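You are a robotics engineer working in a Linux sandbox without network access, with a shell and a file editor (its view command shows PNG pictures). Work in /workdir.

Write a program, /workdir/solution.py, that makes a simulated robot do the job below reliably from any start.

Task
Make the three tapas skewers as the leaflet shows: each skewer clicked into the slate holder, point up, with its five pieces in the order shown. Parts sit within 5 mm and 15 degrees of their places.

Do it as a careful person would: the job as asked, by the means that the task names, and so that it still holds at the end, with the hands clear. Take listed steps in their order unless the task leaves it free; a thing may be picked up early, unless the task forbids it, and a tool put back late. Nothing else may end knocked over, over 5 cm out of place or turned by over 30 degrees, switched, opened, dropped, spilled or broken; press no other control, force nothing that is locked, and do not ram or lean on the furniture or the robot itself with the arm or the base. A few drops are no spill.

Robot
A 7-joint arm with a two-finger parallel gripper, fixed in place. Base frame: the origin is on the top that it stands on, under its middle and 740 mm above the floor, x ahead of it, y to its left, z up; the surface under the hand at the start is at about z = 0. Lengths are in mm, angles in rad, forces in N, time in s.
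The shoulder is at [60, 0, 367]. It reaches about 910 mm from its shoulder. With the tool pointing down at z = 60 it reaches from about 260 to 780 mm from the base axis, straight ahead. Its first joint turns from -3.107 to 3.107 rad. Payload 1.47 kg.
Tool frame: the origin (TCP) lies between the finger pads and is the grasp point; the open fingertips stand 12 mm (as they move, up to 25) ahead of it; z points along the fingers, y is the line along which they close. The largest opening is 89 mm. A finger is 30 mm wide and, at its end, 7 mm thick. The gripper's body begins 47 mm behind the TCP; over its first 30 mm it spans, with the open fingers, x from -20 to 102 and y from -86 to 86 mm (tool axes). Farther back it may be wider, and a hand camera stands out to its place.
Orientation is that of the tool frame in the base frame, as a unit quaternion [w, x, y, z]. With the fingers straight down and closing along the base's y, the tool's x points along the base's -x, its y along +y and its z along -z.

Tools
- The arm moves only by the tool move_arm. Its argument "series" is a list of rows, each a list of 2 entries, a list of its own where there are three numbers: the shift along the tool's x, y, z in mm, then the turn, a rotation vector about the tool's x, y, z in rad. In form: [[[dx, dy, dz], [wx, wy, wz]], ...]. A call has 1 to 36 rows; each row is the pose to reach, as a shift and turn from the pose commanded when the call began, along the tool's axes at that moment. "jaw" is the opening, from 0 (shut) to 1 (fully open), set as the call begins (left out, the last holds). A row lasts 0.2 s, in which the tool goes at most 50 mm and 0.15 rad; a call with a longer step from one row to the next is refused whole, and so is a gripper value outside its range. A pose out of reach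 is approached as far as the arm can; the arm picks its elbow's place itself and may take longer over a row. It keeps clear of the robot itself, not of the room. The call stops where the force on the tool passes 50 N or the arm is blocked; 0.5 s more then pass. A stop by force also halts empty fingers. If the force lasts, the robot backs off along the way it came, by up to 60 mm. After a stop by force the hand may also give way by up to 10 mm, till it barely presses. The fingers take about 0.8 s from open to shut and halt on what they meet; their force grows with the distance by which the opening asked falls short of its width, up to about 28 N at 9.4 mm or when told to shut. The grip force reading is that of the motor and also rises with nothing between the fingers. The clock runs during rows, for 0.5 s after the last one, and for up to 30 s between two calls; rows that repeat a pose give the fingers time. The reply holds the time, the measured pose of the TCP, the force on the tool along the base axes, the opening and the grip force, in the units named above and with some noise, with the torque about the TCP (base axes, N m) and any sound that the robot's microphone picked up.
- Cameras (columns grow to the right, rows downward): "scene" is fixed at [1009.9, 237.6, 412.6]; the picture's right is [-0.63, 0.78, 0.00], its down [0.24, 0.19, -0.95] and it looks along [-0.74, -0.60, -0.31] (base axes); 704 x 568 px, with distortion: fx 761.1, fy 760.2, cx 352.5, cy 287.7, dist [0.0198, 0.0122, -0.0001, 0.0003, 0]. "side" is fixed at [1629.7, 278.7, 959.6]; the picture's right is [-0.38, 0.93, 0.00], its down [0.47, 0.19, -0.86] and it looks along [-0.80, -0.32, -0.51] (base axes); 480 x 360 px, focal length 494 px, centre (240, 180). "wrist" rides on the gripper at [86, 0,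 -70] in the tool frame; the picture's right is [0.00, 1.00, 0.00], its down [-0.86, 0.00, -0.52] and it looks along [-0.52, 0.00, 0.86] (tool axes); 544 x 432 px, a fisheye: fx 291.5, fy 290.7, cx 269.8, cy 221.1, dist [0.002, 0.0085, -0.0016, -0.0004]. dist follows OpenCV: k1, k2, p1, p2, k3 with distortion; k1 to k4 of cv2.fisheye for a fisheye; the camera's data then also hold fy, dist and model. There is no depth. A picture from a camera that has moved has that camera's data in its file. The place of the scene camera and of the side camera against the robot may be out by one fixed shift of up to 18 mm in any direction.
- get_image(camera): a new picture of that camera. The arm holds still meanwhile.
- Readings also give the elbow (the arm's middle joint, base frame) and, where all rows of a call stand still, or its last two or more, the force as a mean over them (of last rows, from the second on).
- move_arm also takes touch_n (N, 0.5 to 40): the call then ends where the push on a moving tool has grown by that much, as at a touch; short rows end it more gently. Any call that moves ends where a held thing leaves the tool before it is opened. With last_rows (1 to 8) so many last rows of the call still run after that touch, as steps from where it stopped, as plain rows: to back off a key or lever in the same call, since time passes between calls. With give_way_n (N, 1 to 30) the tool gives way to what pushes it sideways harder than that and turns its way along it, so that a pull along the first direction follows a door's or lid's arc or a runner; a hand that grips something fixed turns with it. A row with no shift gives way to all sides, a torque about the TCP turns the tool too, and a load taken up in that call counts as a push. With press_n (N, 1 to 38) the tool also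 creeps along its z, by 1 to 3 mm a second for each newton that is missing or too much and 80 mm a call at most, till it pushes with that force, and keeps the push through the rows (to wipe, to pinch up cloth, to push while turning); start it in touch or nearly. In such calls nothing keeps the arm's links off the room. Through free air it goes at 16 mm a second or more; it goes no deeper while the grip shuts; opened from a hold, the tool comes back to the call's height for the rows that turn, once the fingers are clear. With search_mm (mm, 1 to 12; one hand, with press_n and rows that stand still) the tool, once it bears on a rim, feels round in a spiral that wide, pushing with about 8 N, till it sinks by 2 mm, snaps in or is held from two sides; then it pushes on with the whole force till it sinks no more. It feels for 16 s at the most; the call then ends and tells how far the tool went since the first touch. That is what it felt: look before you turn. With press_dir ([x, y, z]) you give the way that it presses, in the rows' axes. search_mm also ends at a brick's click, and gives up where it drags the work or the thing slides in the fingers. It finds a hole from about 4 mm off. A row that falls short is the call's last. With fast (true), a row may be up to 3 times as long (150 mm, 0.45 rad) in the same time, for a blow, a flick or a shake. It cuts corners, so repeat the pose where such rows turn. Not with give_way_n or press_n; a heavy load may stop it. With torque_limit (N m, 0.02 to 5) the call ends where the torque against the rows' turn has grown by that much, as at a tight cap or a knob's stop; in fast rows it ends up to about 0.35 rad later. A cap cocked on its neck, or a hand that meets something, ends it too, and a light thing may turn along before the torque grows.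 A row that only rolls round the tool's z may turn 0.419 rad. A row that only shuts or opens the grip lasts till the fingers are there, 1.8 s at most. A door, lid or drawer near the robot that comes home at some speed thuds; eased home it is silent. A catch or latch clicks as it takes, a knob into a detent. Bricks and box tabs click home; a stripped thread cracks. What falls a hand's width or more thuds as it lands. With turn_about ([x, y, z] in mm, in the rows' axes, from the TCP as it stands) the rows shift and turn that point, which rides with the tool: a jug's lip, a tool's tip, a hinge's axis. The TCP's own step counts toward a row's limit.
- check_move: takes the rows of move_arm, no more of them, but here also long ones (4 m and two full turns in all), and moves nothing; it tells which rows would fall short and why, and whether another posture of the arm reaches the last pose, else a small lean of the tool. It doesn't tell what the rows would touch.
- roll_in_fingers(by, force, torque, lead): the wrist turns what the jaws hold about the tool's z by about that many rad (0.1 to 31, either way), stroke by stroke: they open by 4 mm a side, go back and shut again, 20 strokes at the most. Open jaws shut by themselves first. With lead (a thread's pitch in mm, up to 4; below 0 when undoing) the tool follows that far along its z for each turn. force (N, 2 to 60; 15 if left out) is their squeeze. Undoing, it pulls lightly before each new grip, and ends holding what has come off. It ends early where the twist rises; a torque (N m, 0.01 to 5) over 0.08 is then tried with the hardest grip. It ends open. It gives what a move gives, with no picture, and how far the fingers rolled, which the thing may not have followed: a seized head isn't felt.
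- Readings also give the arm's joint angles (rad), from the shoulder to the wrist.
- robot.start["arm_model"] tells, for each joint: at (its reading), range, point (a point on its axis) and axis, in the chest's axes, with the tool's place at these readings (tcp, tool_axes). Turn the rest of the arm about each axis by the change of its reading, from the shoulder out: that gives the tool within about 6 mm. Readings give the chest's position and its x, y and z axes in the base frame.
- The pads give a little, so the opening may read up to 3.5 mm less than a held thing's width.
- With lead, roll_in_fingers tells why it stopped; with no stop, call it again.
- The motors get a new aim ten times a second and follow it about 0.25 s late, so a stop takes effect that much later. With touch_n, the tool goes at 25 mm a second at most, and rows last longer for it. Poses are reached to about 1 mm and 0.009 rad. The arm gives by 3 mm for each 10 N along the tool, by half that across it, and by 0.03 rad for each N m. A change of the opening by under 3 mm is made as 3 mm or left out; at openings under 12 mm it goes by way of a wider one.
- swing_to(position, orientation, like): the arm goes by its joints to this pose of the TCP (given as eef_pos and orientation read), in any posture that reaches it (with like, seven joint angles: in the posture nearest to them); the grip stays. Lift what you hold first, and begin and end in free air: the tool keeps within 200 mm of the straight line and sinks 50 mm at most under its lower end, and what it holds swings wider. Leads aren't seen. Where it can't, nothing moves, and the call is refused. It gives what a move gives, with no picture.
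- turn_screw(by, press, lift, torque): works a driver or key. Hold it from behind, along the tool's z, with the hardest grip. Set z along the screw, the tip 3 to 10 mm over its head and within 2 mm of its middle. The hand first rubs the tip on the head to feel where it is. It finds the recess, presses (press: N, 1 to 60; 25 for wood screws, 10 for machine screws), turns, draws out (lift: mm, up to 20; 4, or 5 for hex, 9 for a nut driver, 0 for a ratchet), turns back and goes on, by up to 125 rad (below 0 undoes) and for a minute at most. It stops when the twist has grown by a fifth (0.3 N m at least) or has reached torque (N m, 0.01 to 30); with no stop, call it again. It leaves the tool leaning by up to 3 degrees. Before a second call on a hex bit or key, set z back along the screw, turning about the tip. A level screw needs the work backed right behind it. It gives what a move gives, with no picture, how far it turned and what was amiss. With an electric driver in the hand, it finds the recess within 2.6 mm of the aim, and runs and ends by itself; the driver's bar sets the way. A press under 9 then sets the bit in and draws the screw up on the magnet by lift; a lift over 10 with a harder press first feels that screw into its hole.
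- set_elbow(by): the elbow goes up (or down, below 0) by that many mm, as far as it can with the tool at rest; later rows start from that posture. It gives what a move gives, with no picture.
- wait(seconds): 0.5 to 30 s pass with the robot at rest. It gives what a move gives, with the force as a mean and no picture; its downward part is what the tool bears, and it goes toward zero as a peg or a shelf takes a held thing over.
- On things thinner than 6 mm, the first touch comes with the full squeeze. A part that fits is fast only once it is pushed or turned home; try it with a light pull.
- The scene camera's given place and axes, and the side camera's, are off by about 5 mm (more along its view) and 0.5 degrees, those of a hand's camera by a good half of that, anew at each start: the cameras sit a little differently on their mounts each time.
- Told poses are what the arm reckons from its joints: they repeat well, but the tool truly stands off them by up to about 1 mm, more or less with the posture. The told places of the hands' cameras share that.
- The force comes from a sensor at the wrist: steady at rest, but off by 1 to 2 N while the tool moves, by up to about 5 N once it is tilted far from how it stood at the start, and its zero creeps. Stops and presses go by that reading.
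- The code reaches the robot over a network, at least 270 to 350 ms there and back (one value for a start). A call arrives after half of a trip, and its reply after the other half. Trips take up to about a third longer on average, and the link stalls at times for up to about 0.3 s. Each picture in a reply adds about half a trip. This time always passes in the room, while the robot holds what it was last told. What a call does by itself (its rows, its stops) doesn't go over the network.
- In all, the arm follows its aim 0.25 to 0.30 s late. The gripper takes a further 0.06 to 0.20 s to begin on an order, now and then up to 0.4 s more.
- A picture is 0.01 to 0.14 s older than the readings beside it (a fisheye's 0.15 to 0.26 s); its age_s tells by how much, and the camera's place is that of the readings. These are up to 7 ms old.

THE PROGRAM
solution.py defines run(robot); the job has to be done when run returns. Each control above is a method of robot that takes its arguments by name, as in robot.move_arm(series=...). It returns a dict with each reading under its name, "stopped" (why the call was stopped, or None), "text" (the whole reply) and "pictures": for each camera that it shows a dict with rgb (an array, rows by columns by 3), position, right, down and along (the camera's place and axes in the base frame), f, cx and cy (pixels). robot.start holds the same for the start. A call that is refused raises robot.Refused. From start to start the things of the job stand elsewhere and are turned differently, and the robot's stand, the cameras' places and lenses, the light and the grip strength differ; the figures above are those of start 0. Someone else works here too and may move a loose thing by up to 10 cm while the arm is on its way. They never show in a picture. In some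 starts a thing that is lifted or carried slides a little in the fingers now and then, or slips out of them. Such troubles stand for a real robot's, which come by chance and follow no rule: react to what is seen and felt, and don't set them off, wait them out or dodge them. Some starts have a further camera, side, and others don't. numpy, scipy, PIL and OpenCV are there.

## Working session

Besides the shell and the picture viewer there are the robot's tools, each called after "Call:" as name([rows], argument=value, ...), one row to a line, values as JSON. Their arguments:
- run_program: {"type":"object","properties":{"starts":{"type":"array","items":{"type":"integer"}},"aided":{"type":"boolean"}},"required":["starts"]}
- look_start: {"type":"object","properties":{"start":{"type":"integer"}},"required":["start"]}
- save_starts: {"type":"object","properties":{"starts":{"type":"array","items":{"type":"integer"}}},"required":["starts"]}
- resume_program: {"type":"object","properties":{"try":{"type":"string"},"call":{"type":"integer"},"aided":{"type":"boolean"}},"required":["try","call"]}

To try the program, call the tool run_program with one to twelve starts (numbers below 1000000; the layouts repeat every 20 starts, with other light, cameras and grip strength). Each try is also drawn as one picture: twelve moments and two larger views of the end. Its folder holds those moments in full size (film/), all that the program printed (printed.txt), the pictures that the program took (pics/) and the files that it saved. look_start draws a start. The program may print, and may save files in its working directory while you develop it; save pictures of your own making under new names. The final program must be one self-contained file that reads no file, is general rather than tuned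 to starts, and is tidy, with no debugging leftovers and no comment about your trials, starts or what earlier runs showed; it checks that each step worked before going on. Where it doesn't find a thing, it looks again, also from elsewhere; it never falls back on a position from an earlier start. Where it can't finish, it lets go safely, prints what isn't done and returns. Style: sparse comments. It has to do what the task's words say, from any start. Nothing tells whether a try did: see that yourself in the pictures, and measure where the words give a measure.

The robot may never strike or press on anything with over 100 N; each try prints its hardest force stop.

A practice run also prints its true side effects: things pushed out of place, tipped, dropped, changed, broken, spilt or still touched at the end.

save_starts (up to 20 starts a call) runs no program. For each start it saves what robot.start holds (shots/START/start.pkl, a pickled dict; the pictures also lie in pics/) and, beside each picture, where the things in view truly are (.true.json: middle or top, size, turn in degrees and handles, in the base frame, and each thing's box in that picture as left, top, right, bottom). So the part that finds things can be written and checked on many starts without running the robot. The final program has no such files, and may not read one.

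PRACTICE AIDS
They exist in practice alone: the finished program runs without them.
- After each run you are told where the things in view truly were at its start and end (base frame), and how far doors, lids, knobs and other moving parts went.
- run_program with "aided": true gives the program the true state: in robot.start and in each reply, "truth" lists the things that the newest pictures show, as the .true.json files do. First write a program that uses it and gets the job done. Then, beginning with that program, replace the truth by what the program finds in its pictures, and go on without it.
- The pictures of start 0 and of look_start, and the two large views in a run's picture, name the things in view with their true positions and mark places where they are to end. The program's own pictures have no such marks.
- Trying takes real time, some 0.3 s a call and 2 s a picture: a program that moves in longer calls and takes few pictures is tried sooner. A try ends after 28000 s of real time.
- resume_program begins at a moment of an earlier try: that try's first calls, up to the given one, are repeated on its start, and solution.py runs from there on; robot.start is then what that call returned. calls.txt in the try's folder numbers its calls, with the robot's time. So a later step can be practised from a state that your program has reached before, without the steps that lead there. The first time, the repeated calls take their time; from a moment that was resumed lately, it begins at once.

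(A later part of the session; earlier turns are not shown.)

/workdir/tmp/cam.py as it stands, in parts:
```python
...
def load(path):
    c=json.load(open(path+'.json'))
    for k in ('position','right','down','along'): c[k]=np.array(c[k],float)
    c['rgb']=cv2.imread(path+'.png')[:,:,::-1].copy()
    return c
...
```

```bash
cd /workdir && grep -v blob runs/010_start9/log.txt | sed -e 's/ q \[[^]]*\]//' | cut -c1-210 | sed -n 18,175p
```

```text
12 move_ 13  t 24.5 p [232.8, -310.5, 260.7] F [-0.2, -0.2, 0.1] o 88.7 0.1  
13 pic 5 wrist
## survey (280, 0)
14 move_ 7  t 27.5 p [454.4, -332.4, 250.4] F [0.0, -0.2, 0.0] o 88.7 0.0  
15 pic 6 wrist
## survey (200, -40)
16 move_ 8  t 30.7 p [371.7, -376.6, 261.2] F [0.8, -1.3, 0.5] o 88.7 0.0  
17 pic 7 wrist
cal [ 3.1  0.4 -1.7  0.3  1.4 -2.7] [ 174.9 -330.5   32.2] -0.08 [117.2 134.3 124. ]
leaflet [ 173.6 -496.3   -0.3] 0.14522235
skewer? [ 369.6 -435.7    4. ] 0.38
skewer? [ 450.1 -436.     4. ] 0.33
skewer? [ 529.6 -435.5    4. ] 0.24
skewer? [ 340.6 -426.7    4. ] 0.12
skewer? [ 378.4 -351.5    4. ] 0.08
skewer? [ -74.6 -421.     4. ] 0.09
skewer? [ -22.4 -300.     4. ] 0.09
skewer? [ -70.1 -303.5    4. ] 0.09
skewer? [  43.9 -481.5    4. ] 0.07
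world 3 [('green olive', [376.0, -350.0, 17.0]), ('green olive', [445.0, -350.0, 17.0]), ('onion', [372.0, -222.0, 14.0]), ('onion', [440.0, -222.0, 14.0]), ('black olive', [447.0, -285.0, 15.0]), ('black olive
## skewer 0
skewer grasp [ 369.6 -435.7   45.7] 39.99999999999999 13.001670723525805
18 move_ 8 {'jaw': 0.28} t 44.4 p [365.7, -438.8, 129.7] F [0.6, -1.1, 0.3] o 24.8 0.0  
19 pic 8 wrist
handle [ 0.4 -0.2 20.2] 0.5928733266883912 0.07588028279581456 1.234107
20 move_ 3  t 46.5 p [365.8, -438.3, 84.4] F [0.4, -1.3, 0.4] o 24.8 0.1  
21 move_ 4 {'touch_n': 3} t 48.3 p [366.4, -439.0, 74.3] F [0.3, -1.0, 0.5] o 24.8 0.2  
22 move_ 2 {'jaw': 0.0} t 50.1 p [365.7, -438.9, 74.8] F [0.6, -1.2, 0.6] o 3.2 25.0  ['mean force: [0.53, -1.12, 0.6]']
23 move_ 4  t 51.8 p [365.9, -438.6, 99.3] F [0.4, -1.3, 0.4] o 3.2 24.7  
24 move_ 18  t 56.4 p [244.8, -335.7, 126.0] F [0.4, -1.7, 0.9] o 3.2 24.9  
25 pic 9 wrist
drift [[0.6, 0.1, 0.0], [0.7, 0.0, 0.0], [0.8, -0.1, 0.0]]
26 move_ 2  t 58.3 p [245.1, -335.6, 107.1] F [0.5, -1.5, 0.6] o 3.2 24.6  
27 move_ 12 {'touch_n': 5} t 61.5 p [245.4, -336.0, 85.6] F [-0.4, -1.4, 1.9] o 3.2 24.8 stopped in row 11: the force on the tool changed by as much as was asked; the commanded pose now lies on the row's line, 
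touch at [ 0.5 -0.3 24.4]
28 move_ 5 {'press_n': 14, 'press_dir': [-0.62, 0.0, 0.79]} t 63.4 p [245.6, -336.5, 85.4] F [-2.2, 0.9, 14.9] o 3.2 24.9  ['mean force: [-1.59, 0.47, 13.12]']
pressed [ 0.7 -0.8 24.2]
29 move_ 5 {'press_n': 24, 'press_dir': [-0.62, 0.0, 0.79]} t 65.3 p [245.5, -338.0, 83.3] F [-2.1, 0.1, 20.4] o 3.2 24.9  ['mean force: [-2.59, 1.26, 20.6]']
pressed [ 0.6 -2.3 22.1]
30 move_ 5 {'press_n': 32, 'press_dir': [-0.62, -0.0, 0.79]} t 67.2 p [245.5, -337.6, 82.4] F [-5.0, 4.5, 31.7] o 3.2 25.0  ['mean force: [-4.5, 3.97, 30.02]', 'heard: snap']
pressed [ 0.6 -1.9 21.2]
31 move_ 4 {'press_n': 2, 'press_dir': [-0.62, 0.0, 0.79]} t 69.0 p [244.8, -336.4, 82.4] F [-1.0, -3.8, 0.6] o 3.2 24.7  ['mean force: [-1.36, -2.43, 5.35]']
eased [-0.1 -0.7 21.2]
32 move_ 2 {'jaw': 0.28} t 70.7 p [245.3, -335.7, 82.3] F [0.6, -2.0, 0.8] o 24.8 0.0  ['mean force: [0.18, -2.38, 0.99]']
33 move_ 5  t 72.6 p [245.7, -335.5, 229.2] F [0.3, -2.0, 0.7] o 24.8 0.0  
## skewer 1
skewer grasp [ 450.1 -436.    45.7] 40.00000000000001 13.001670723525805
34 move_ 13 {'jaw': 0.28} t 76.3 p [446.3, -439.0, 128.9] F [0.5, -1.3, 0.6] o 24.8 0.1  
35 pic 10 wrist
handle [-0.3  0.3 20.2] 0.5929510960414254 0.1313601123372896 1.1764355
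36 move_ 3  t 78.6 p [446.3, -438.3, 84.0] F [0.5, -1.0, 0.7] o 24.8 0.0  
37 move_ 4 {'touch_n': 3} t 80.3 p [446.8, -438.5, 74.1] F [0.7, -1.1, 0.8] o 24.8 0.1  
38 move_ 2 {'jaw': 0.0} t 82.2 p [446.8, -438.5, 74.2] F [0.5, -1.1, 0.8] o 3.2 25.3  ['mean force: [0.54, -1.16, 0.69]']
39 move_ 4  t 84.0 p [446.3, -438.8, 99.0] F [0.5, -1.4, 0.3] o 3.2 25.2  
40 move_ 18  t 88.5 p [174.5, -335.8, 125.3] F [0.5, -1.7, 0.7] o 3.2 24.9  
41 pic 11 wrist
drift [[0.6, 0.1, 0.0], [0.6, 0.0, 0.0], [0.5, -0.1, 0.0]]
42 move_ 2  t 90.4 p [175.5, -335.7, 107.3] F [0.4, -1.9, 0.9] o 3.2 25.5  
43 move_ 12 {'touch_n': 5} t 93.6 p [175.2, -335.6, 85.6] F [0.3, -1.2, 1.7] o 3.2 24.4 stopped in row 11: the force on the tool changed by as much as was asked; the commanded pose now lies on the row's line, a
touch at [ 0.3  0.  24.4]
44 move_ 5 {'press_n': 14, 'press_dir': [-0.62, -0.0, 0.79]} t 95.5 p [175.2, -335.8, 84.3] F [-1.1, 1.3, 13.7] o 3.2 24.6  ['mean force: [-0.81, 0.84, 12.29]', 'heard: snap']
pressed [ 0.3 -0.2 23.1]
45 move_ 4 {'press_n': 2, 'press_dir': [-0.62, -0.0, 0.78]} t 97.3 p [175.1, -335.4, 84.4] F [-0.1, -0.6, 1.6] o 3.2 24.7  ['mean force: [-0.02, -0.46, 3.18]']
eased [ 0.2  0.2 23.2]
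46 move_ 2 {'jaw': 0.28} t 99.1 p [175.8, -335.6, 84.1] F [0.4, -1.8, 0.9] o 24.8 0.1  ['mean force: [0.35, -1.45, 1.1]']
47 move_ 5  t 101.2 p [175.0, -335.7, 229.4] F [0.1, -1.8, 0.5] o 24.8 0.1  
## skewer 2
skewer grasp [ 529.6 -435.5   45.7] 60.000000000000014 13.401670723525804
48 move_ 15 {'jaw': 0.28} t 105.3 p [527.1, -440.0, 130.3] F [0.6, -1.5, 1.1] o 24.8 0.0  
49 pic 12 wrist
handle [ 0.9 -0.7 20.2] 0.5923115221006356 0.1359788296964481 1.4163252
50 move_ 3  t 107.5 p [526.8, -440.6, 85.2] F [0.5, -1.5, 0.6] o 24.8 0.2  
51 move_ 4 {'touch_n': 3} t 109.2 p [527.2, -440.8, 75.3] F [0.4, -1.5, 0.8] o 24.8 0.0  
52 move_ 2 {'jaw': 0.0} t 110.9 p [527.1, -440.7, 75.0] F [0.3, -1.7, 1.0] o 2.7 25.2  ['mean force: [0.32, -1.63, 0.94]']
53 move_ 4  t 112.7 p [526.8, -439.8, 99.8] F [0.8, -1.8, 0.8] o 2.7 24.4  
54 move_ 21  t 118.0 p [104.7, -335.9, 126.4] F [0.4, -1.7, 0.6] o 2.7 24.9  
55 pic 13 wrist
drift [[0.9, -0.1, 0.0], [0.9, -0.2, 0.0], [0.8, -0.3, 0.0]]
56 move_ 2  t 119.9 p [105.8, -335.9, 107.3] F [0.2, -1.8, 0.9] o 2.7 25.0  
57 move_ 12 {'touch_n': 5} t 122.9 p [105.5, -335.8, 86.2] F [0.1, -1.7, 2.2] o 2.7 25.0 stopped in row 11: the force on the tool changed by as much as was asked; the commanded pose now lies on the row's line, 
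touch at [ 0.6 -0.3 25. ]
58 move_ 5 {'press_n': 14, 'press_dir': [-0.62, 0.0, 0.79]} t 125.0 p [105.6, -336.4, 85.9] F [-0.4, 1.0, 13.8] o 2.7 25.2  ['mean force: [-0.25, 0.68, 12.59]']
pressed [ 0.7 -0.9 24.7]
59 move_ 5 {'press_n': 24, 'press_dir': [-0.62, 0.0, 0.78]} t 126.9 p [105.4, -337.0, 83.9] F [-1.0, 2.7, 22.4] o 2.7 25.3  ['mean force: [-1.0, 2.12, 21.05]', 'heard: snap']
pressed [ 0.5 -1.5 22.7]
60 move_ 4 {'press_n': 2, 'press_dir': [-0.62, 0.0, 0.78]} t 128.7 p [105.3, -336.5, 84.1] F [-0.7, -3.2, 1.1] o 2.7 25.3  ['mean force: [-0.61, -1.84, 4.24]']
eased [ 0.4 -1.  22.9]
61 move_ 2 {'jaw': 0.28} t 130.4 p [105.7, -336.3, 84.0] F [0.3, -2.1, 0.8] o 24.8 0.1  ['mean force: [0.18, -2.19, 0.95]']
62 move_ 5  t 132.5 p [105.0, -335.0, 229.2] F [0.5, -2.0, 0.9] o 24.8 0.0  
grasp [ -89.3 -365.    12.2] 50 38.0 40.0 2.5 12.7
## look gherkin
63 move_ 12 {'jaw': 0.45} t 136.2 p [-91.9, -368.8, 80.4] F [0.8, -1.9, 0.7] o 40.0 0.0  
64 pic 14 wrist
seen [ -89.  -365.8   12.2] [0.79, 0.67, 0.48, 0.38]
65 move_ 2  t 138.4 p [-92.7, -370.1, 65.5] F [0.6, -1.8, 1.1] o 40.0 0.1  
66 move_ 7 {'touch_n': 3} t 140.8 p [-92.2, -369.7, 35.5] F [0.6, -1.6, 0.9] o 40.0 0.0  
67 move_ 2 {'jaw': 0.23} t 142.6 p [-91.9, -369.6, 35.5] F [0.4, -1.7, 1.0] o 23.1 9.3  ['mean force: [0.55, -1.74, 0.99]']
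## hover gherkin 0
68 move_ 16  t 146.7 p [245.9, -336.3, 219.1] F [0.7, -2.0, 1.0] o 23.1 8.8  
69 pic 15 wrist
drift [[0.6, 0.1, 0.0], [0.5, 0.0, 0.0], [0.5, 0.0, 0.0]]
in hand [-0.9 -0.6 -1.2] tilt 4.7 [0.39, 0.49, 0.4, 1.97]
70 move_ 2  t 148.7 p [244.8, -334.7, 213.5] F [0.6, -2.0, 1.0] o 23.1 9.2  
71 move_ 27 {'touch_n': 2.5} t 155.1 p [244.9, -334.3, 87.3] F [0.6, -1.9, 1.1] o 23.1 9.2  
down [-0.2  1.3  2. ]
72 move_ 2 {'jaw': 0.38} t 156.7 p [244.9, -334.3, 87.4] F [0.5, -1.8, 1.1] o 33.7 0.0  ['mean force: [0.44, -1.95, 0.98]']
73 move_ 5  t 158.7 p [244.5, -334.3, 219.2] F [0.8, -2.1, 0.7] o 33.7 0.1  
## check gherkin 0
74 pic 16 wrist
on skewer [   1.     0.8 -114. ] 0 [0.73, 0.6, 0.54, 0.47]
grasp [ -22.5 -295.9   10.2] 20 38.0 46.0 2.5 12.6
## look chorizo
75 move_ 16 {'jaw': 0.52} t 164.0 p [-27.3, -297.1, 80.1] F [0.6, -1.1, 0.7] o 45.6 0.0  
76 pic 17 wrist
seen [ -22.9 -296.    10.2] [0.77, 0.73, 0.51, 1.12]
77 move_ 2  t 166.3 p [-27.6, -297.8, 65.5] F [0.3, -0.8, 0.6] o 45.6 0.0  
78 move_ 7 {'touch_n': 3} t 168.6 p [-27.9, -298.2, 35.3] F [0.3, -0.9, 0.8] o 45.6 0.0  
79 move_ 2 {'jaw': 0.27} t 171.0 p [-27.8, -297.4, 35.4] F [0.2, -0.8, 0.2] o 25.2 2.0 stopped in row 2: the held thing left the tool; the commanded pose is now the measured one ['mean force: [0.31, -0.94, 0.8]
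## hover chorizo 1
80 move_ 17  t 175.3 p [174.7, -335.6, 220.1] F [0.5, -2.0, 0.7] o 24.8 1.6  
81 pic 18 wrist
drift [[0.5, 0.2, 0.0], [0.4, 0.1, 0.0], [0.4, -0.0, 0.0]]
in hand [ 0.2 -0.8  2.5] tilt 12.6 [0.59, 0.65, 0.61, 2.32]
82 move_ 2  t 177.3 p [174.0, -335.6, 213.7] F [0.5, -1.8, 0.9] o 24.8 1.3  
83 move_ 27 {'touch_n': 2.5} t 183.7 p [174.5, -335.4, 88.1] F [0.7, -1.7, 0.9] o 24.8 0.7  
down [-0.5  0.5  2. ]
84 move_ 2 {'jaw': 0.45} t 185.3 p [174.5, -335.4, 88.0] F [0.4, -1.9, 1.0] o 39.6 0.1  ['mean force: [0.51, -1.97, 0.89]']
85 move_ 5  t 187.3 p [173.9, -335.0, 219.6] F [1.0, -1.9, 1.3] o 39.6 0.0  
## check chorizo 1
86 pic 19 wrist
on skewer [  -0.5    0.7 -116. ] 0 [0.7, 0.64, 0.39, 0.61]
grasp [ -90.4 -295.9   10.2] 10 38.0 46.0 2.5 12.4
## look chorizo
87 move_ 18 {'jaw': 0.52} t 192.7 p [-95.8, -296.7, 80.0] F [0.3, -0.7, 0.5] o 45.6 0.2  
88 pic 20 wrist
seen [ -91.3 -295.5   10.2] [0.75, 0.72, 0.45, 1.04]
89 move_ 2  t 194.8 p [-96.3, -296.5, 65.1] F [0.4, -0.8, 0.5] o 45.6 0.1  
90 move_ 7 {'touch_n': 3} t 197.2 p [-96.5, -296.6, 35.3] F [0.3, -0.8, 0.5] o 45.6 0.0  
91 move_ 2 {'jaw': 0.27} t 198.9 p [-96.6, -296.5, 35.6] F [0.3, -1.0, 1.4] o 26.0 5.3  ['mean force: [0.24, -0.74, 0.89]']
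## hover chorizo 2
92 move_ 19  t 203.6 p [105.3, -334.7, 219.6] F [0.4, -1.8, 0.8] o 26.0 4.9  
93 pic 21 wrist
drift [[0.4, 0.2, 0.0], [0.3, 0.2, 0.0], [0.3, 0.1, 0.0]]
in hand [-0.6 -0.7 -1.8] tilt 15.4 [0.57, 0.67, 0.6, 2.61]
94 move_ 2  t 205.6 p [104.4, -333.8, 213.6] F [0.4, -1.7, 0.9] o 26.0 4.9  
95 move_ 27 {'touch_n': 2.5} t 211.9 p [104.8, -334.6, 87.6] F [1.1, -2.7, 0.7] o 26.0 4.3  
down [-0.5  1.5  2. ]
96 move_ 2 {'jaw': 0.45} t 213.6 p [104.8, -334.6, 87.6] F [0.4, -2.1, 1.1] o 39.6 0.0  ['mean force: [0.54, -2.15, 0.95]']
97 move_ 5  t 215.5 p [104.4, -333.5, 219.2] F [0.5, -2.2, 0.7] o 39.6 0.2  
## check chorizo 2
98 pic 22 wrist
on skewer [   1.8    1.  -116. ] 0 [0.68, 0.61, 0.38, 0.55]
grasp [ 371.7 -222.4   14.2] 90 38.0 39.6 2.5 14.0
## look onion
99 move_ 14 {'jaw': 0.44} t 220.3 p [371.6, -226.8, 80.4] F [0.3, -1.8, 1.0] o 39.6 0.1  
100 pic 23 wrist
seen [ 371.7 -222.7   14.2] [0.65, 0.55, 0.48, 0.57]
101 move_ 2  t 222.4 p [371.6, -227.5, 64.7] F [0.3, -1.9, 0.9] o 39.6 0.0  
```

```bash
cd /workdir && cat runs/010_start9/printed.txt | cut -c1-300; grep -v blob runs/010_start9/log.txt | sed -e 's/ q \[[^]]*\]//' | grep -E "^##|in hand|seen|on skewer|down|jaw': 0.[12]|stopped" | cut -c1-150 | sed -n 45,175p
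```

```text
## look onion
seen [ 371.7 -222.7   14.2] [0.65, 0.55, 0.48, 0.57]
103 move_ 2 {'jaw': 0.24} t 226.2 p [371.5, -228.0, 35.1] F [0.3, -1.9, 1.1] o 23.6 7.7  ['mean force: [0.39, -1.76, 0.98]']
## hover onion 0
in hand [ 0.6 -1.2  3.3] tilt 0.8 [0.2, 0.33, 0.29, 1.9]
down [-0.7 -0.5  2. ]
## check onion 0
on skewer [  0.2  -0.3 -96. ] 0 [0.66, 0.57, 0.53, 0.77]
## look cheese
seen [ -29.  -230.6   12.2] [0.86, 0.7, 0.63, 0.52]
115 move_ 2 {'jaw': 0.2} t 252.4 p [-34.3, -231.1, 36.1] F [-0.2, -0.5, 0.4] o 20.1 8.0  ['mean force: [-0.04, -0.45, 0.44]']
## hover cheese 1
in hand [ 0.1 -0.8  0.7] tilt 4.1 [0.21, 0.46, 0.28, 2.93]
down [-0.4  0.2  2. ]
## check cheese 1
on skewer [   0.3    0.1 -102. ] -1 [0.73, 0.66, 0.45, 0.75]
## look onion
seen [ 440.1 -222.8   14.2] [0.64, 0.54, 0.44, 0.49]
127 move_ 2 {'jaw': 0.24} t 279.3 p [440.0, -227.1, 35.9] F [0.3, -1.7, 0.8] o 22.4 2.1  ['mean force: [0.46, -1.79, 0.89]']
## hover onion 2
in hand [ 0.4 -1.1  5.4] tilt 1.5 [0.19, 0.37, 0.24, 2.22]
down [-0.7 -0.3  2. ]
## check onion 2
on skewer [   0.3   -0.6 -100. ] 0 [0.67, 0.61, 0.51, 1.03]
## look tomato
seen [ -88.9 -430.8   16.2] [0.85, 0.75, 0.64, 1.08]
139 move_ 2 {'jaw': 0.26} t 305.3 p [-89.9, -436.1, 35.6] F [0.5, -1.7, 0.6] o 24.0 2.7  ['mean force: [0.58, -1.63, 0.68]']
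## hover tomato 0
in hand [ 0.5 -0.2  0.7] tilt -5.0 [0.53, 0.65, 0.47, 2.35]
down [-0.1 -1.2  2. ]
## check tomato 0
on skewer [  1.9  -0.8 -74. ] 0 [0.8, 0.71, 0.49, 0.67]
## look green olive
seen [ 375.7 -351.3   17.2] [0.56, 0.57, 0.51, 1.54]
151 move_ 2 {'jaw': 0.22} t 330.1 p [375.7, -357.3, 35.3] F [0.5, -1.7, 0.9] o 21.6 7.6  ['mean force: [0.46, -1.64, 0.88]']
## hover green olive 1
in hand [ 1.2 -1.   0.3] tilt -2.8 [0.44, 0.51, 0.43, 1.81]
down [-0.6 -1.5  2. ]
## check green olive 1
on skewer [ -1.  -1. -81.] 0 [0.53, 0.55, 0.34, 1.17]
## look gherkin
seen [  18.6 -467.3   12.2] [0.82, 0.68, 0.54, 0.42]
163 move_ 2 {'jaw': 0.23} t 356.8 p [14.1, -464.8, 41.9] F [-0.5, 0.6, -0.1] o 23.1 10.7  ['mean force: [-0.5, 0.47, 0.08]']
## hover gherkin 2
in hand [-1.5 -1.1 -0.9] tilt 15.8 [0.36, 0.49, 0.41, 2.32]
down [-0.6  2.8  2. ]
## check gherkin 2
on skewer [  0.8   0.7 -82. ] 0 [0.71, 0.61, 0.4, 0.34]
## look black olive
seen [ 447.8 -286.2   15.2] [0.49, 0.51, 0.27, 1.01]
175 move_ 2 {'jaw': 0.19} t 384.1 p [448.3, -291.2, 36.0] F [0.2, -1.5, 0.8] o 18.4 4.8  ['mean force: [0.2, -1.71, 0.68]']
## hover black olive 0
in hand [ 1.2 -1.1  4.8] tilt 0.6 [0.38, 0.49, 0.36, 1.96]
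down [-0.8 -1.1  2. ]
## check black olive 0
on skewer [  0.3  -0.  -51. ] 0 [0.55, 0.58, 0.35, 1.28]
## look cheese
seen [ -97.1 -230.9   12.2] [0.85, 0.71, 0.64, 0.69]
187 move_ 2 {'jaw': 0.2} t 408.6 p [-101.9, -233.0, 36.3] F [-0.1, -0.6, 0.4] o 20.1 7.6  ['mean force: [0.0, -0.45, 0.35]']
## hover cheese 1
in hand [-0.4 -0.8 -4.9] tilt -2.2 [0.24, 0.44, 0.32, 2.63]
down [-0.3  0.3  2. ]
## check cheese 1
on skewer [  0.6  -0.  -60. ] 0 [0.72, 0.64, 0.45, 0.65]
## look green olive
seen [ 445.4 -351.1   17.2] [0.61, 0.57, 0.48, 1.08]
199 move_ 2 {'jaw': 0.22} t 433.3 p [445.4, -356.3, 36.0] F [0.4, -1.6, 0.7] o 20.4 4.4  ['mean force: [0.26, -1.57, 0.66]']
## hover green olive 2
in hand [-0.5 -1.   4.4] tilt -0.3 [0.37, 0.48, 0.45, 2.24]
down [-0.5  0.4  2. ]
## check green olive 2
on skewer [  0.3  -0.8 -61. ] 0 [0.51, 0.52, 0.34, 1.13]
## look green olive
seen [ 509.2 -350.7   17.2] [0.67, 0.58, 0.53, 0.79]
211 move_ 2 {'jaw': 0.22} t 459.1 p [509.3, -355.7, 35.9] F [0.4, -1.6, 0.6] o 21.2 5.0  ['mean force: [0.37, -1.39, 0.56]']
## hover green olive 0
in hand [ 0.4 -0.8  3.6] tilt -2.1 [0.47, 0.5, 0.51, 1.69]
down [-0.4 -0.6  2. ]
## check green olive 0
on skewer [  0.5  -0.2 -27. ] 0 [0.62, 0.58, 0.51, 1.11]
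## look tomato
seen [ 197.8 -452.3   12.2] [0.75, 0.7, 0.6, 1.26]
224 move_ 2 {'jaw': 0.26} t 489.0 p [202.2, -449.7, 31.7] F [-1.1, 0.8, -0.2] o 24.0 2.8  ['mean force: [-1.12, 0.82, -0.14]']
## hover tomato 1
in hand [ 0.4 -0.9  1.9] tilt -2.2 [0.48, 0.64, 0.48, 2.68]
down [-0.4 -0.5  2. ]
## check tomato 1
on skewer [  0.2  -0.7 -40. ] 0 [0.76, 0.69, 0.54, 0.93]
## look black olive
seen [ 374.5 -285.8   15.2] [0.57, 0.53, 0.35, 0.74]
237 move_ 2 {'jaw': 0.19} t 519.7 p [374.4, -291.0, 35.7] F [0.6, -1.6, 0.9] o 19.6 9.5  ['mean force: [0.64, -1.51, 0.61]']
## hover black olive 2
in hand [-0.2 -1.   0.3] tilt 0.1 [0.32, 0.49, 0.3, 2.27]
down [-0.5  0.2  2. ]
## check black olive 2
on skewer [  0.4   0.5 -37. ] 0 [0.44, 0.45, 0.44, 1.39]
## round (0, -50)
## round (-260, -30)
## round (270, 0)
## round (0, 90)
```

```bash
cd /workdir && cat tmp/mo.py; python tmp/mo.py 010_start9 3 1.0 15 18 21 16 19 22
```

```text
import sys,glob,cv2,numpy as np
# mo.py run cols scale idx...
run,cols,sc=sys.argv[1],int(sys.argv[2]),float(sys.argv[3])
fs=sorted(f for f in glob.glob(f'runs/{run}/pics/*.png') if not f.split('/')[-1].startswith('000'))
idx=[int(a) for a in sys.argv[4:]] or range(len(fs))
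ims=[]
for i in idx:
    im=cv2.resize(cv2.imread(fs[i]),(int(544*sc),int(432*sc)),interpolation=cv2.INTER_AREA); cv2.putText(im,str(i),(4,16),0,0.6,(0,255,255),2); ims.append(im)
while len(ims)%cols: ims.append(ims[0]*0)
cv2.imwrite('tmp/a.png',np.vstack([np.hstack(ims[i:i+cols]) for i in range(0,len(ims),cols)]))
```

View /workdir/tmp/a.png

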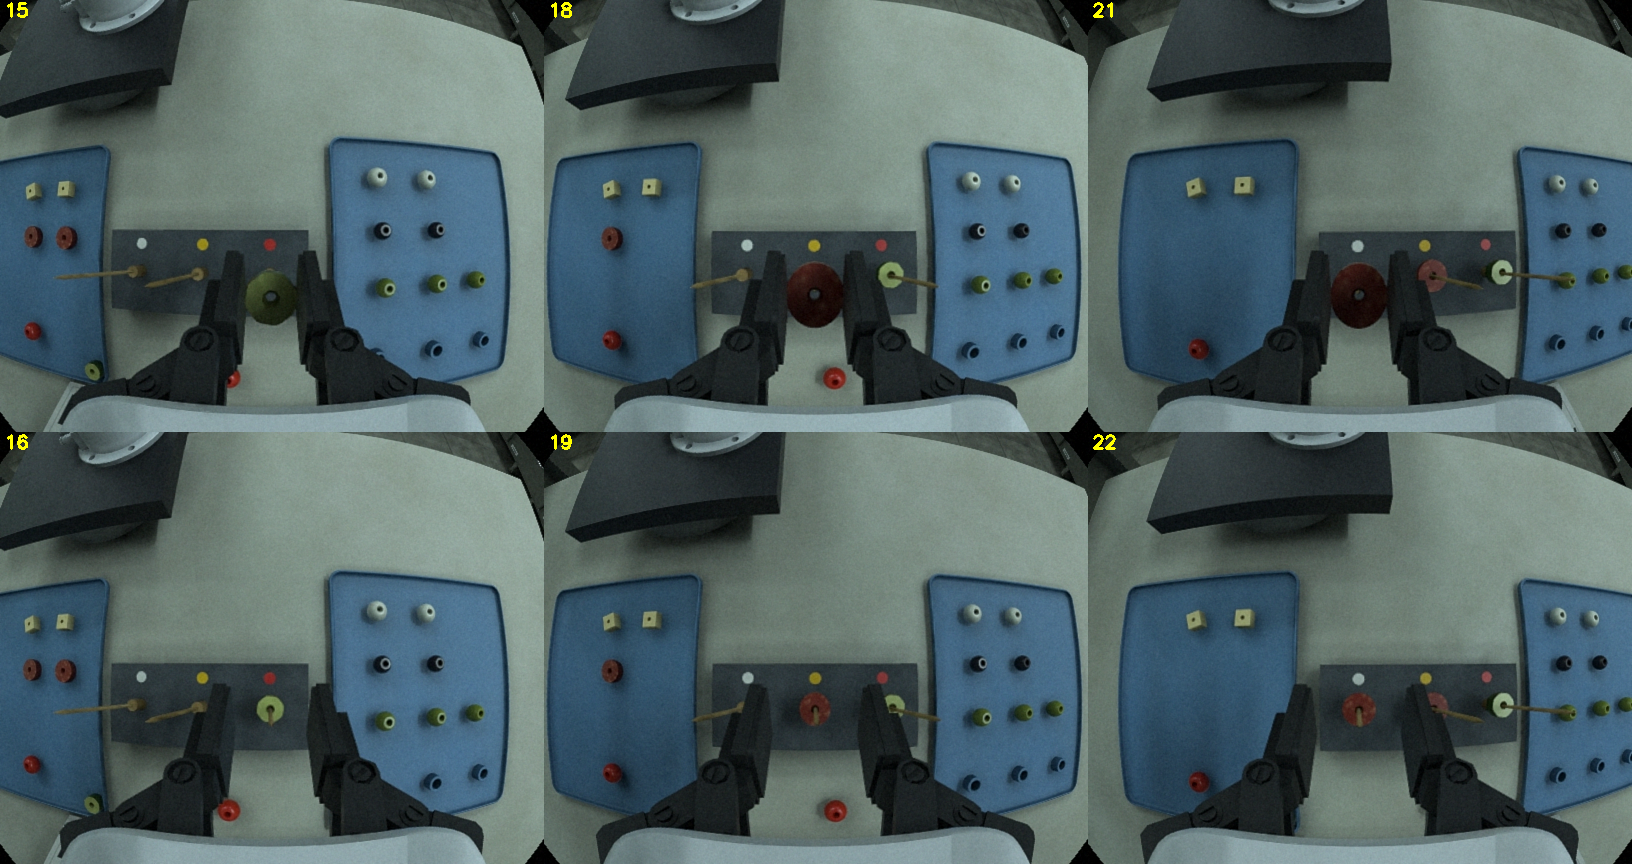

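```bash
cd /workdir && python - <<'E'
import pickle,json
m=pickle.load(open('runs/010_start9/meta.pkl','rb'))
print(json.dumps(m[17]['truth'])[:1500])
for i in (14,17,18,19,20,21,22,23,len(m)-1):
    t=m[i]['truth']
    L=t if isinstance(t,list) else t.get('things',t)
    print(i,m[i]['tag'],[ {k:v for k,v in x.items() if k not in('box',)} for x in L if 'chorizo' in str(x.get('name'))])
E
cat runs/010_start9/printed.txt; sed -n 76,96p runs/010_start9/calls.txt | cut -c1-250
```

```text
[{"name": "slate skewer holder", "centre": [175.0, -330.0, 16.0], "size": [220.0, 90.0, 32.0], "yaw": 180.0, "tilt": 0, "foot_top_z": [0.0, 32.0]}, {"name": "gherkin chunk", "centre": [19.0, -467.0, 12.0], "size": [25.0, 25.0, 16.0], "yaw": 19.0, "tilt": 0, "foot_top_z": [4.0, 20.0]}, {"name": "pearl onion", "centre": [371.0, -222.0, 14.0], "size": [24.0, 24.0, 20.0], "yaw": 180.0, "tilt": 0, "foot_top_z": [4.0, 24.0]}, {"name": "cherry tomato", "centre": [198.0, -453.0, 12.0], "size": [27.0, 27.0, 24.0], "yaw": 5.0, "tilt": 0, "foot_top_z": [0.0, 24.0]}, {"name": "black olive", "centre": [373.0, -285.0, 15.0], "size": [21.0, 21.0, 22.0], "yaw": 180.0, "tilt": 0, "foot_top_z": [4.0, 26.0]}, {"name": "green olive", "centre": [375.0, -350.0, 17.0], "size": [23.0, 23.0, 26.0], "yaw": 180.0, "tilt": 0, "foot_top_z": [4.0, 30.0]}, {"name": "chorizo slice", "centre": [-23.0, -295.0, 10.0], "size": [31.0, 31.0, 12.0], "yaw": 180.0, "tilt": 0, "foot_top_z": [4.0, 16.0]}, {"name": "cheese cube", "centre": [-29.0, -230.0, 12.0], "size": [20.0, 20.0, 16.0], "yaw": 180.0, "tilt": 0, "foot_top_z": [4.0, 20.0]}, {"name": "green olive", "centre": [445.0, -350.0, 17.0], "size": [23.0, 23.0, 26.0], "yaw": -163.0, "tilt": 0, "foot_top_z": [4.0, 30.0]}, {"name": "cheese cube", "centre": [-97.0, -230.0, 12.0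], "size": [20.0, 20.0, 16.0], "yaw": -163.0, "tilt": 0, "foot_top_z": [4.0, 20.0]}, {"name": "cherry tomato", "centre": [-90.0, -430.0, 16.0], "size": [27.0, 27.0, 24.0], "yaw": -163.0, "til
14 look gherkin [{'name': 'chorizo slice', 'centre': [-23.0, -295.0, 10.0], 'size': [31.0, 31.0, 12.0], 'yaw': 180.0, 'tilt': 0, 'foot_top_z': [4.0, 16.0]}, {'name': 'chorizo slice', 'centre': [-91.0, -295.0, 10.0], 'size': [31.0, 31.0, 12.0], 'yaw': -163.0, 'tilt': 0, 'foot_top_z': [4.0, 16.0]}]
17 look chorizo [{'name': 'chorizo slice', 'centre': [-23.0, -295.0, 10.0], 'size': [31.0, 31.0, 12.0], 'yaw': 180.0, 'tilt': 0, 'foot_top_z': [4.0, 16.0]}, {'name': 'chorizo slice', 'centre': [-91.0, -295.0, 10.0], 'size': [31.0, 31.0, 12.0], 'yaw': -163.0, 'tilt': 0, 'foot_top_z': [4.0, 16.0]}]
18 hover chorizo 1 [{'name': 'chorizo slice', 'centre': [175.0, -329.0, 195.0], 'size': [31.0, 31.0, 12.0], 'yaw': -111.0, 'tilt': 0, 'foot_top_z': [189.0, 201.0]}, {'name': 'chorizo slice', 'centre': [-91.0, -295.0, 10.0], 'size': [31.0, 31.0, 12.0], 'yaw': -163.0, 'tilt': 0, 'foot_top_z': [4.0, 16.0]}]
19 check chorizo 1 [{'name': 'chorizo slice', 'centre': [174.0, -329.0, 60.0], 'size': [31.0, 31.0, 12.0], 'yaw': -112.0, 'tilt': 0, 'foot_top_z': [54.0, 66.0]}, {'name': 'chorizo slice', 'centre': [-91.0, -295.0, 10.0], 'size': [31.0, 31.0, 12.0], 'yaw': -163.0, 'tilt': 0, 'foot_top_z': [4.0, 16.0]}]
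20 look chorizo [{'name': 'chorizo slice', 'centre': [174.0, -329.0, 60.0], 'size': [31.0, 31.0, 12.0], 'yaw': -112.0, 'tilt': 0, 'foot_top_z': [54.0, 66.0]}, {'name': 'chorizo slice', 'centre': [-91.0, -295.0, 10.0], 'size': [31.0, 31.0, 12.0], 'yaw': -163.0, 'tilt': 0, 'foot_top_z': [4.0, 16.0]}]
21 hover chorizo 2 [{'name': 'chorizo slice', 'centre': [174.0, -329.0, 60.0], 'size': [31.0, 31.0, 12.0], 'yaw': -112.0, 'tilt': 0, 'foot_top_z': [54.0, 66.0]}, {'name': 'chorizo slice', 'centre': [105.0, -329.0, 194.0], 'size': [31.0, 31.0, 12.0], 'yaw': -82.0, 'tilt': 0, 'foot_top_z': [188.0, 200.0]}]
22 check chorizo 2 [{'name': 'chorizo slice', 'centre': [174.0, -329.0, 60.0], 'size': [31.0, 31.0, 12.0], 'yaw': -112.0, 'tilt': 0, 'foot_top_z': [54.0, 66.0]}, {'name': 'chorizo slice', 'centre': [105.0, -329.0, 60.0], 'size': [31.0, 31.0, 12.0], 'yaw': -80.0, 'tilt': 0, 'foot_top_z': [54.0, 66.0]}]
23 look onion [{'name': 'chorizo slice', 'centre': [174.0, -329.0, 60.0], 'size': [31.0, 31.0, 12.0], 'yaw': -112.0, 'tilt': 0, 'foot_top_z': [54.0, 66.0]}, {'name': 'chorizo slice', 'centre': [105.0, -329.0, 60.0], 'size': [31.0, 31.0, 12.0], 'yaw': -80.0, 'tilt': 0, 'foot_top_z': [54.0, 66.0]}]
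62 round (0, 90) [{'name': 'chorizo slice', 'centre': [174.0, -329.0, 60.0], 'size': [31.0, 31.0, 12.0], 'yaw': -112.0, 'tilt': 0, 'foot_top_z': [54.0, 66.0]}, {'name': 'chorizo slice', 'centre': [105.0, -329.0, 60.0], 'size': [31.0, 31.0, 12.0], 'yaw': -80.0, 'tilt': 0, 'foot_top_z': [54.0, 66.0]}]
76 164.5 s get_image
77 166.3 s move_arm
78 168.6 s move_arm
79 171.0 s move_arm
80 175.3 s move_arm
81 175.8 s get_image
82 177.3 s move_arm
83 183.7 s move_arm
84 185.3 s move_arm
85 187.3 s move_arm
86 187.7 s get_image
87 192.7 s move_arm
88 193.1 s get_image
89 194.8 s move_arm
90 197.2 s move_arm
91 198.9 s move_arm
92 203.6 s move_arm
93 204.0 s get_image
94 205.6 s move_arm
95 211.9 s move_arm
96 213.6 s move_arm
```

```bash
cd /workdir && cat > solution.py <<'E'
def run(robot):
    hold = [[[0, 0, 0], [0, 0, 0]]] * 2
    for w in (24.2, 46):
        r = robot.move_arm(series=hold, jaw=w / 89)
        print(w, r["time_s"], r["opening"], r["grasp_force"], r["stopped"])
        r = robot.wait(seconds=1)
        print(w, r["time_s"], r["opening"], r["grasp_force"], r["stopped"])
    robot.get_image(camera="wrist")
    print(list(robot.start))
E
```

```text
(no output)
```

Call:
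resume_program(try="010_start9", call=78)

```text
start 9: the program ran to its end; ended at 177 s after 5 calls; force stops 0; side effects: none; picture: runs/011_start9/film.png
truly, at the start (base frame, mm): slate skewer holder middle [175.0, -330.0, 16.0], turned 180.0 degrees; gherkin chunk middle [19.0, -467.0, 12.0], turned 19.0 degrees; pearl onion middle [371.0, -222.0, 14.0], turned 180.0 degrees; cherry tomato middle [198.0, -453.0, 12.0], turned 5.0 degrees; black olive middle [373.0, -285.0, 15.0], turned 180.0 degrees; green olive middle [375.0, -350.0, 17.0], turned 180.0 degrees; chorizo slice middle [-23.0, -295.0, 10.0], turned 180.0 degrees; cheese cube middle [-29.0, -230.0, 12.0], turned 180.0 degrees; green olive middle [445.0, -350.0, 17.0], turned -163.0 degrees; cheese cube middle [-97.0, -230.0, 12.0], turned -163.0 degrees; cherry tomato middle [-90.0, -430.0, 16.0], turned -163.0 degrees; chorizo slice middle [-91.0, -295.0, 10.0], turned -163.0 degrees; pearl onion middle [439.0, -222.0, 14.0], turned -163.0 degrees; gherkin chunk middle [-89.0, -365.0, 12.0], turned -163.0 degrees; green olive middle [509.0, -350.0, 17.0], turned -146.0 degrees; black olive middle [447.0, -285.0, 15.0], turned -163.0 degrees
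truly, at the end (base frame, mm): slate skewer holder middle [175.0, -330.0, 16.0], turned 180.0 degrees; gherkin chunk middle [19.0, -467.0, 12.0], turned 19.0 degrees; pearl onion middle [371.0, -222.0, 14.0], turned 180.0 degrees; cherry tomato middle [198.0, -453.0, 12.0], turned 5.0 degrees; black olive middle [373.0, -285.0, 15.0], turned 180.0 degrees; green olive middle [375.0, -350.0, 17.0], turned 180.0 degrees; chorizo slice middle [-22.0, -296.0, 10.0], turned 179.0 degrees; cheese cube middle [-29.0, -230.0, 12.0], turned 180.0 degrees; green olive middle [445.0, -350.0, 17.0], turned -163.0 degrees; cheese cube middle [-97.0, -230.0, 12.0], turned -163.0 degrees; cherry tomato middle [-90.0, -430.0, 16.0], turned -163.0 degrees; chorizo slice middle [-91.0, -295.0, 10.0], turned -163.0 degrees; pearl onion middle [439.0, -222.0, 14.0], turned -163.0 degrees; gherkin chunk middle [245.0, -329.0, 62.0], turned -119.0 degrees; green olive middle [509.0, -350.0, 17.0], turned -146.0 degrees; black olive middle [447.0, -285.0, 15.0], turned -163.0 degrees
24.2 170.9 26.0 4.4 stopped in row 2: the held thing left the tool; the commanded pose is now the measured one
24.2 172.8 24.5 3.5 None
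46 174.5 46.4 0.1 None
46 176.4 46.4 0.0 None
['stopped', 'text', 'time_s', 'eef_pos', 'orientation', 'wrist_force', 'wrist_torque', 'opening', 'grasp_force', 'joint angles', 'elbow', "joints allow a turn about the tool's z of", 'chest position', 'chest axes', 'pictures', 'arm_model']
```

```bash
cd /workdir && cat > solution.py <<'E'
def run(robot):
    robot.wait(seconds=0.5)
E
```

```text
(no output)
```

Call:
resume_program(try="010_start9", call=98)

```text
start 9: the program ran to its end; ended at 218 s after 1 calls; force stops 0; side effects: bd chorizo0 broken; picture: runs/012_start9/film.png
truly, at the start (base frame, mm): slate skewer holder middle [175.0, -330.0, 16.0], turned 180.0 degrees; gherkin chunk middle [19.0, -467.0, 12.0], turned 19.0 degrees; pearl onion middle [371.0, -222.0, 14.0], turned 180.0 degrees; cherry tomato middle [198.0, -453.0, 12.0], turned 5.0 degrees; black olive middle [373.0, -285.0, 15.0], turned 180.0 degrees; green olive middle [375.0, -350.0, 17.0], turned 180.0 degrees; chorizo slice middle [-23.0, -295.0, 10.0], turned 180.0 degrees; cheese cube middle [-29.0, -230.0, 12.0], turned 180.0 degrees; green olive middle [445.0, -350.0, 17.0], turned -163.0 degrees; cheese cube middle [-97.0, -230.0, 12.0], turned -163.0 degrees; cherry tomato middle [-90.0, -430.0, 16.0], turned -163.0 degrees; chorizo slice middle [-91.0, -295.0, 10.0], turned -163.0 degrees; pearl onion middle [439.0, -222.0, 14.0], turned -163.0 degrees; gherkin chunk middle [-89.0, -365.0, 12.0], turned -163.0 degrees; green olive middle [509.0, -350.0, 17.0], turned -146.0 degrees; black olive middle [447.0, -285.0, 15.0], turned -163.0 degrees
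truly, at the end (base frame, mm): slate skewer holder middle [175.0, -330.0, 16.0], turned 180.0 degrees; gherkin chunk middle [19.0, -467.0, 12.0], turned 19.0 degrees; pearl onion middle [371.0, -222.0, 14.0], turned 180.0 degrees; cherry tomato middle [198.0, -453.0, 12.0], turned 5.0 degrees; black olive middle [373.0, -285.0, 15.0], turned 180.0 degrees; green olive middle [375.0, -350.0, 17.0], turned 180.0 degrees; chorizo slice middle [174.0, -329.0, 60.0], turned -112.0 degrees; cheese cube middle [-29.0, -230.0, 12.0], turned 180.0 degrees; green olive middle [445.0, -350.0, 17.0], turned -163.0 degrees; cheese cube middle [-97.0, -230.0, 12.0], turned -163.0 degrees; cherry tomato middle [-90.0, -430.0, 16.0], turned -163.0 degrees; chorizo slice middle [105.0, -329.0, 60.0], turned -80.0 degrees; pearl onion middle [439.0, -222.0, 14.0], turned -163.0 degrees; gherkin chunk middle [245.0, -329.0, 62.0], turned -119.0 degrees; green olive middle [509.0, -350.0, 17.0], turned -146.0 degrees; black olive middle [447.0, -285.0, 15.0], turned -163.0 degrees
```

Call:
resume_program(try="010_start9", call=79)

```text
start 9: the program ran to its end; ended at 173 s after 1 calls; force stops 0; side effects: bd chorizo0 broken; bd chorizo0 is still touched; picture: runs/013_start9/film.png
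truly, at the start (base frame, mm): slate skewer holder middle [175.0, -330.0, 16.0], turned 180.0 degrees; gherkin chunk middle [19.0, -467.0, 12.0], turned 19.0 degrees; pearl onion middle [371.0, -222.0, 14.0], turned 180.0 degrees; cherry tomato middle [198.0, -453.0, 12.0], turned 5.0 degrees; black olive middle [373.0, -285.0, 15.0], turned 180.0 degrees; green olive middle [375.0, -350.0, 17.0], turned 180.0 degrees; chorizo slice middle [-23.0, -295.0, 10.0], turned 180.0 degrees; cheese cube middle [-29.0, -230.0, 12.0], turned 180.0 degrees; green olive middle [445.0, -350.0, 17.0], turned -163.0 degrees; cheese cube middle [-97.0, -230.0, 12.0], turned -163.0 degrees; cherry tomato middle [-90.0, -430.0, 16.0], turned -163.0 degrees; chorizo slice middle [-91.0, -295.0, 10.0], turned -163.0 degrees; pearl onion middle [439.0, -222.0, 14.0], turned -163.0 degrees; gherkin chunk middle [-89.0, -365.0, 12.0], turned -163.0 degrees; green olive middle [509.0, -350.0, 17.0], turned -146.0 degrees; black olive middle [447.0, -285.0, 15.0], turned -163.0 degrees
truly, at the end (base frame, mm): slate skewer holder middle [175.0, -330.0, 16.0], turned 180.0 degrees; gherkin chunk middle [19.0, -467.0, 12.0], turned 19.0 degrees; pearl onion middle [371.0, -222.0, 14.0], turned 180.0 degrees; cherry tomato middle [198.0, -453.0, 12.0], turned 5.0 degrees; black olive middle [373.0, -285.0, 15.0], turned 180.0 degrees; green olive middle [375.0, -350.0, 17.0], turned 180.0 degrees; chorizo slice middle [-22.0, -295.0, 10.0], turned 179.0 degrees; cheese cube middle [-29.0, -230.0, 12.0], turned 180.0 degrees; green olive middle [445.0, -350.0, 17.0], turned -163.0 degrees; cheese cube middle [-97.0, -230.0, 12.0], turned -163.0 degrees; cherry tomato middle [-90.0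, -430.0, 16.0], turned -163.0 degrees; chorizo slice middle [-91.0, -295.0, 10.0], turned -163.0 degrees; pearl onion middle [439.0, -222.0, 14.0], turned -163.0 degrees; gherkin chunk middle [245.0, -329.0, 62.0], turned -119.0 degrees; green olive middle [509.0, -350.0, 17.0], turned -146.0 degrees; black olive middle [447.0, -285.0, 15.0], turned -163.0 degrees
```

```bash
cd /workdir && cat > solution.py <<'E'
def run(robot):
    hold = [[[0, 0, 0], [0, 0, 0]]] * 2
    for k in range(16):
        out = []
        for w in (32, 28.3, 25.2, 42):
            r = robot.move_arm(series=hold, jaw=w / 89)
            out.append((r["opening"], r["grasp_force"], "L" if r["stopped"] else ""))
        print(out)
E
```

```text
(no output)
```

Call:
resume_program(try="010_start9", call=78)

```text
start 9: the program ran to its end; ended at 269 s after 64 calls; force stops 0; side effects: none; picture: runs/014_start9/film.png
truly, at the start (base frame, mm): slate skewer holder middle [175.0, -330.0, 16.0], turned 180.0 degrees; gherkin chunk middle [19.0, -467.0, 12.0], turned 19.0 degrees; pearl onion middle [371.0, -222.0, 14.0], turned 180.0 degrees; cherry tomato middle [198.0, -453.0, 12.0], turned 5.0 degrees; black olive middle [373.0, -285.0, 15.0], turned 180.0 degrees; green olive middle [375.0, -350.0, 17.0], turned 180.0 degrees; chorizo slice middle [-23.0, -295.0, 10.0], turned 180.0 degrees; cheese cube middle [-29.0, -230.0, 12.0], turned 180.0 degrees; green olive middle [445.0, -350.0, 17.0], turned -163.0 degrees; cheese cube middle [-97.0, -230.0, 12.0], turned -163.0 degrees; cherry tomato middle [-90.0, -430.0, 16.0], turned -163.0 degrees; chorizo slice middle [-91.0, -295.0, 10.0], turned -163.0 degrees; pearl onion middle [439.0, -222.0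, 14.0], turned -163.0 degrees; gherkin chunk middle [-89.0, -365.0, 12.0], turned -163.0 degrees; green olive middle [509.0, -350.0, 17.0], turned -146.0 degrees; black olive middle [447.0, -285.0, 15.0], turned -163.0 degrees
truly, at the end (base frame, mm): slate skewer holder middle [175.0, -330.0, 16.0], turned 180.0 degrees; gherkin chunk middle [19.0, -467.0, 12.0], turned 19.0 degrees; pearl onion middle [371.0, -222.0, 14.0], turned 180.0 degrees; cherry tomato middle [198.0, -453.0, 12.0], turned 5.0 degrees; black olive middle [373.0, -285.0, 15.0], turned 180.0 degrees; green olive middle [375.0, -350.0, 17.0], turned 180.0 degrees; chorizo slice middle [-21.0, -296.0, 10.0], turned 178.0 degrees; cheese cube middle [-29.0, -230.0, 12.0], turned 180.0 degrees; green olive middle [445.0, -350.0, 17.0], turned -163.0 degrees; cheese cube middle [-97.0, -230.0, 12.0], turned -163.0 degrees; cherry tomato middle [-90.0, -430.0, 16.0], turned -163.0 degrees; chorizo slice middle [-91.0, -295.0, 10.0], turned -163.0 degrees; pearl onion middle [439.0, -222.0, 14.0], turned -163.0 degrees; gherkin chunk middle [245.0, -329.0, 62.0], turned -119.0 degrees; green olive middle [509.0, -350.0, 17.0], turned -146.0 degrees; black olive middle [447.0, -285.0, 15.0], turned -163.0 degrees
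[(31.6, 0.1, ''), (28.7, 0.3, ''), (26.0, 2.8, 'L'), (42.3, 0.1, '')]
[(32.5, 0.1, ''), (28.4, 0.1, ''), (25.2, 2.3, ''), (42.0, 0.0, '')]
[(32.0, 0.0, ''), (28.1, 0.1, ''), (25.7, 1.5, ''), (41.7, 0.1, '')]
[(32.5, 0.1, ''), (28.4, 0.1, ''), (25.2, 2.3, ''), (42.0, 0.0, '')]
[(32.0, 0.1, ''), (28.1, 0.2, ''), (25.7, 1.9, ''), (42.3, 0.1, '')]
[(32.5, 0.1, ''), (28.4, 0.1, ''), (25.2, 3.1, ''), (42.0, 0.2, '')]
[(32.0, 0.0, ''), (28.1, 0.0, ''), (25.7, 1.3, ''), (42.3, 0.0, '')]
[(32.5, 0.1, ''), (28.4, 0.0, ''), (25.2, 2.2, ''), (42.0, 0.2, '')]
[(32.0, 0.0, ''), (28.1, 0.0, ''), (25.2, 2.8, ''), (42.0, 0.0, '')]
[(32.0, 0.1, ''), (28.1, 0.1, ''), (25.2, 2.8, ''), (42.0, 0.1, '')]
[(32.0, 0.1, ''), (28.1, 0.1, ''), (25.2, 1.9, ''), (42.0, 0.1, '')]
[(32.0, 0.0, ''), (28.1, 0.1, ''), (25.7, 2.0, ''), (42.3, 0.1, '')]
[(32.5, 0.1, ''), (28.4, 0.2, ''), (24.0, 14.4, ''), (41.7, 0.1, '')]
[(31.6, 0.0, ''), (28.7, 0.0, ''), (25.2, 1.2, ''), (42.0, 0.0, '')]
[(32.5, 0.0, ''), (28.4, 0.1, ''), (26.0, 0.8, 'L'), (42.0, 0.1, '')]
[(32.0, 0.1, ''), (28.1, 0.1, ''), (25.2, 1.4, ''), (42.3, 0.0, '')]
```

```bash
cd /workdir && cat > solution.py <<'E'
def run(robot):
    hold = [[[0, 0, 0], [0, 0, 0]]] * 2
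    for k in range(14):
        out = []
        for w in (32, 25.0, 42):
            r = robot.move_arm(series=hold, jaw=w / 89)
            out.append((r["opening"], r["grasp_force"], "L" if r["stopped"] else ""))
        print(out[1], end="")
E
```

```text
(no output)
```

Call:
resume_program(try="010_start9", call=78)

```text
start 9: the program ran to its end; ended at 240 s after 42 calls; force stops 0; side effects: bd chorizo0 broken; picture: runs/015_start9/film.png
truly, at the start (base frame, mm): slate skewer holder middle [175.0, -330.0, 16.0], turned 180.0 degrees; gherkin chunk middle [19.0, -467.0, 12.0], turned 19.0 degrees; pearl onion middle [371.0, -222.0, 14.0], turned 180.0 degrees; cherry tomato middle [198.0, -453.0, 12.0], turned 5.0 degrees; black olive middle [373.0, -285.0, 15.0], turned 180.0 degrees; green olive middle [375.0, -350.0, 17.0], turned 180.0 degrees; chorizo slice middle [-23.0, -295.0, 10.0], turned 180.0 degrees; cheese cube middle [-29.0, -230.0, 12.0], turned 180.0 degrees; green olive middle [445.0, -350.0, 17.0], turned -163.0 degrees; cheese cube middle [-97.0, -230.0, 12.0], turned -163.0 degrees; cherry tomato middle [-90.0, -430.0, 16.0], turned -163.0 degrees; chorizo slice middle [-91.0, -295.0, 10.0], turned -163.0 degrees; pearl onion middle [439.0, -222.0, 14.0], turned -163.0 degrees; gherkin chunk middle [-89.0, -365.0, 12.0], turned -163.0 degrees; green olive middle [509.0, -350.0, 17.0], turned -146.0 degrees; black olive middle [447.0, -285.0, 15.0], turned -163.0 degrees
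truly, at the end (base frame, mm): slate skewer holder middle [175.0, -330.0, 16.0], turned 180.0 degrees; gherkin chunk middle [19.0, -467.0, 12.0], turned 19.0 degrees; pearl onion middle [371.0, -222.0, 14.0], turned 180.0 degrees; cherry tomato middle [198.0, -453.0, 12.0], turned 5.0 degrees; black olive middle [373.0, -285.0, 15.0], turned 180.0 degrees; green olive middle [375.0, -350.0, 17.0], turned 180.0 degrees; chorizo slice middle [-21.0, -295.0, 10.0], turned 178.0 degrees; cheese cube middle [-29.0, -230.0, 12.0], turned 180.0 degrees; green olive middle [445.0, -350.0, 17.0], turned -163.0 degrees; cheese cube middle [-97.0, -230.0, 12.0], turned -163.0 degrees; cherry tomato middle [-90.0, -430.0, 16.0], turned -163.0 degrees; chorizo slice middle [-91.0, -295.0, 10.0], turned -163.0 degrees; pearl onion middle [439.0, -222.0, 14.0], turned -163.0 degrees; gherkin chunk middle [245.0, -329.0, 62.0], turned -119.0 degrees; green olive middle [509.0, -350.0, 17.0], turned -146.0 degrees; black olive middle [447.0, -285.0, 15.0], turned -163.0 degrees
(25.7, 2.7, '')(25.7, 2.5, '')(25.7, 2.4, '')(25.7, 2.4, '')(25.7, 2.2, '')(25.7, 2.8, '')(25.7, 2.8, '')(25.7, 2.7, '')(25.7, 2.9, '')(25.2, 1.0, 'L')(25.2, 1.1, 'L')(25.2, 1.0, 'L')(25.2, 1.3, 'L')(25.7, 1.1, '')
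```

```bash
cd /workdir && cat > solution.py <<'E'
def run(robot):
    hold = [[[0, 0, 0], [0, 0, 0]]] * 2
    for target in (29.4, 28.4, 27.8, 27.4, 27.0, 26.6, 26.6, 26.3, 26.3):
        print(target, end=": ")
        for k in range(6):
            out = []
            for w in (33, target):
                r = robot.move_arm(series=hold, jaw=w / 89)
                out.append((r["opening"], r["grasp_force"], "L" if r["stopped"] else ""))
            print(*out[1], end="| ")
        print()
    robot.move_arm(series=hold, jaw=0.5)
E
```

```text
(no output)
```

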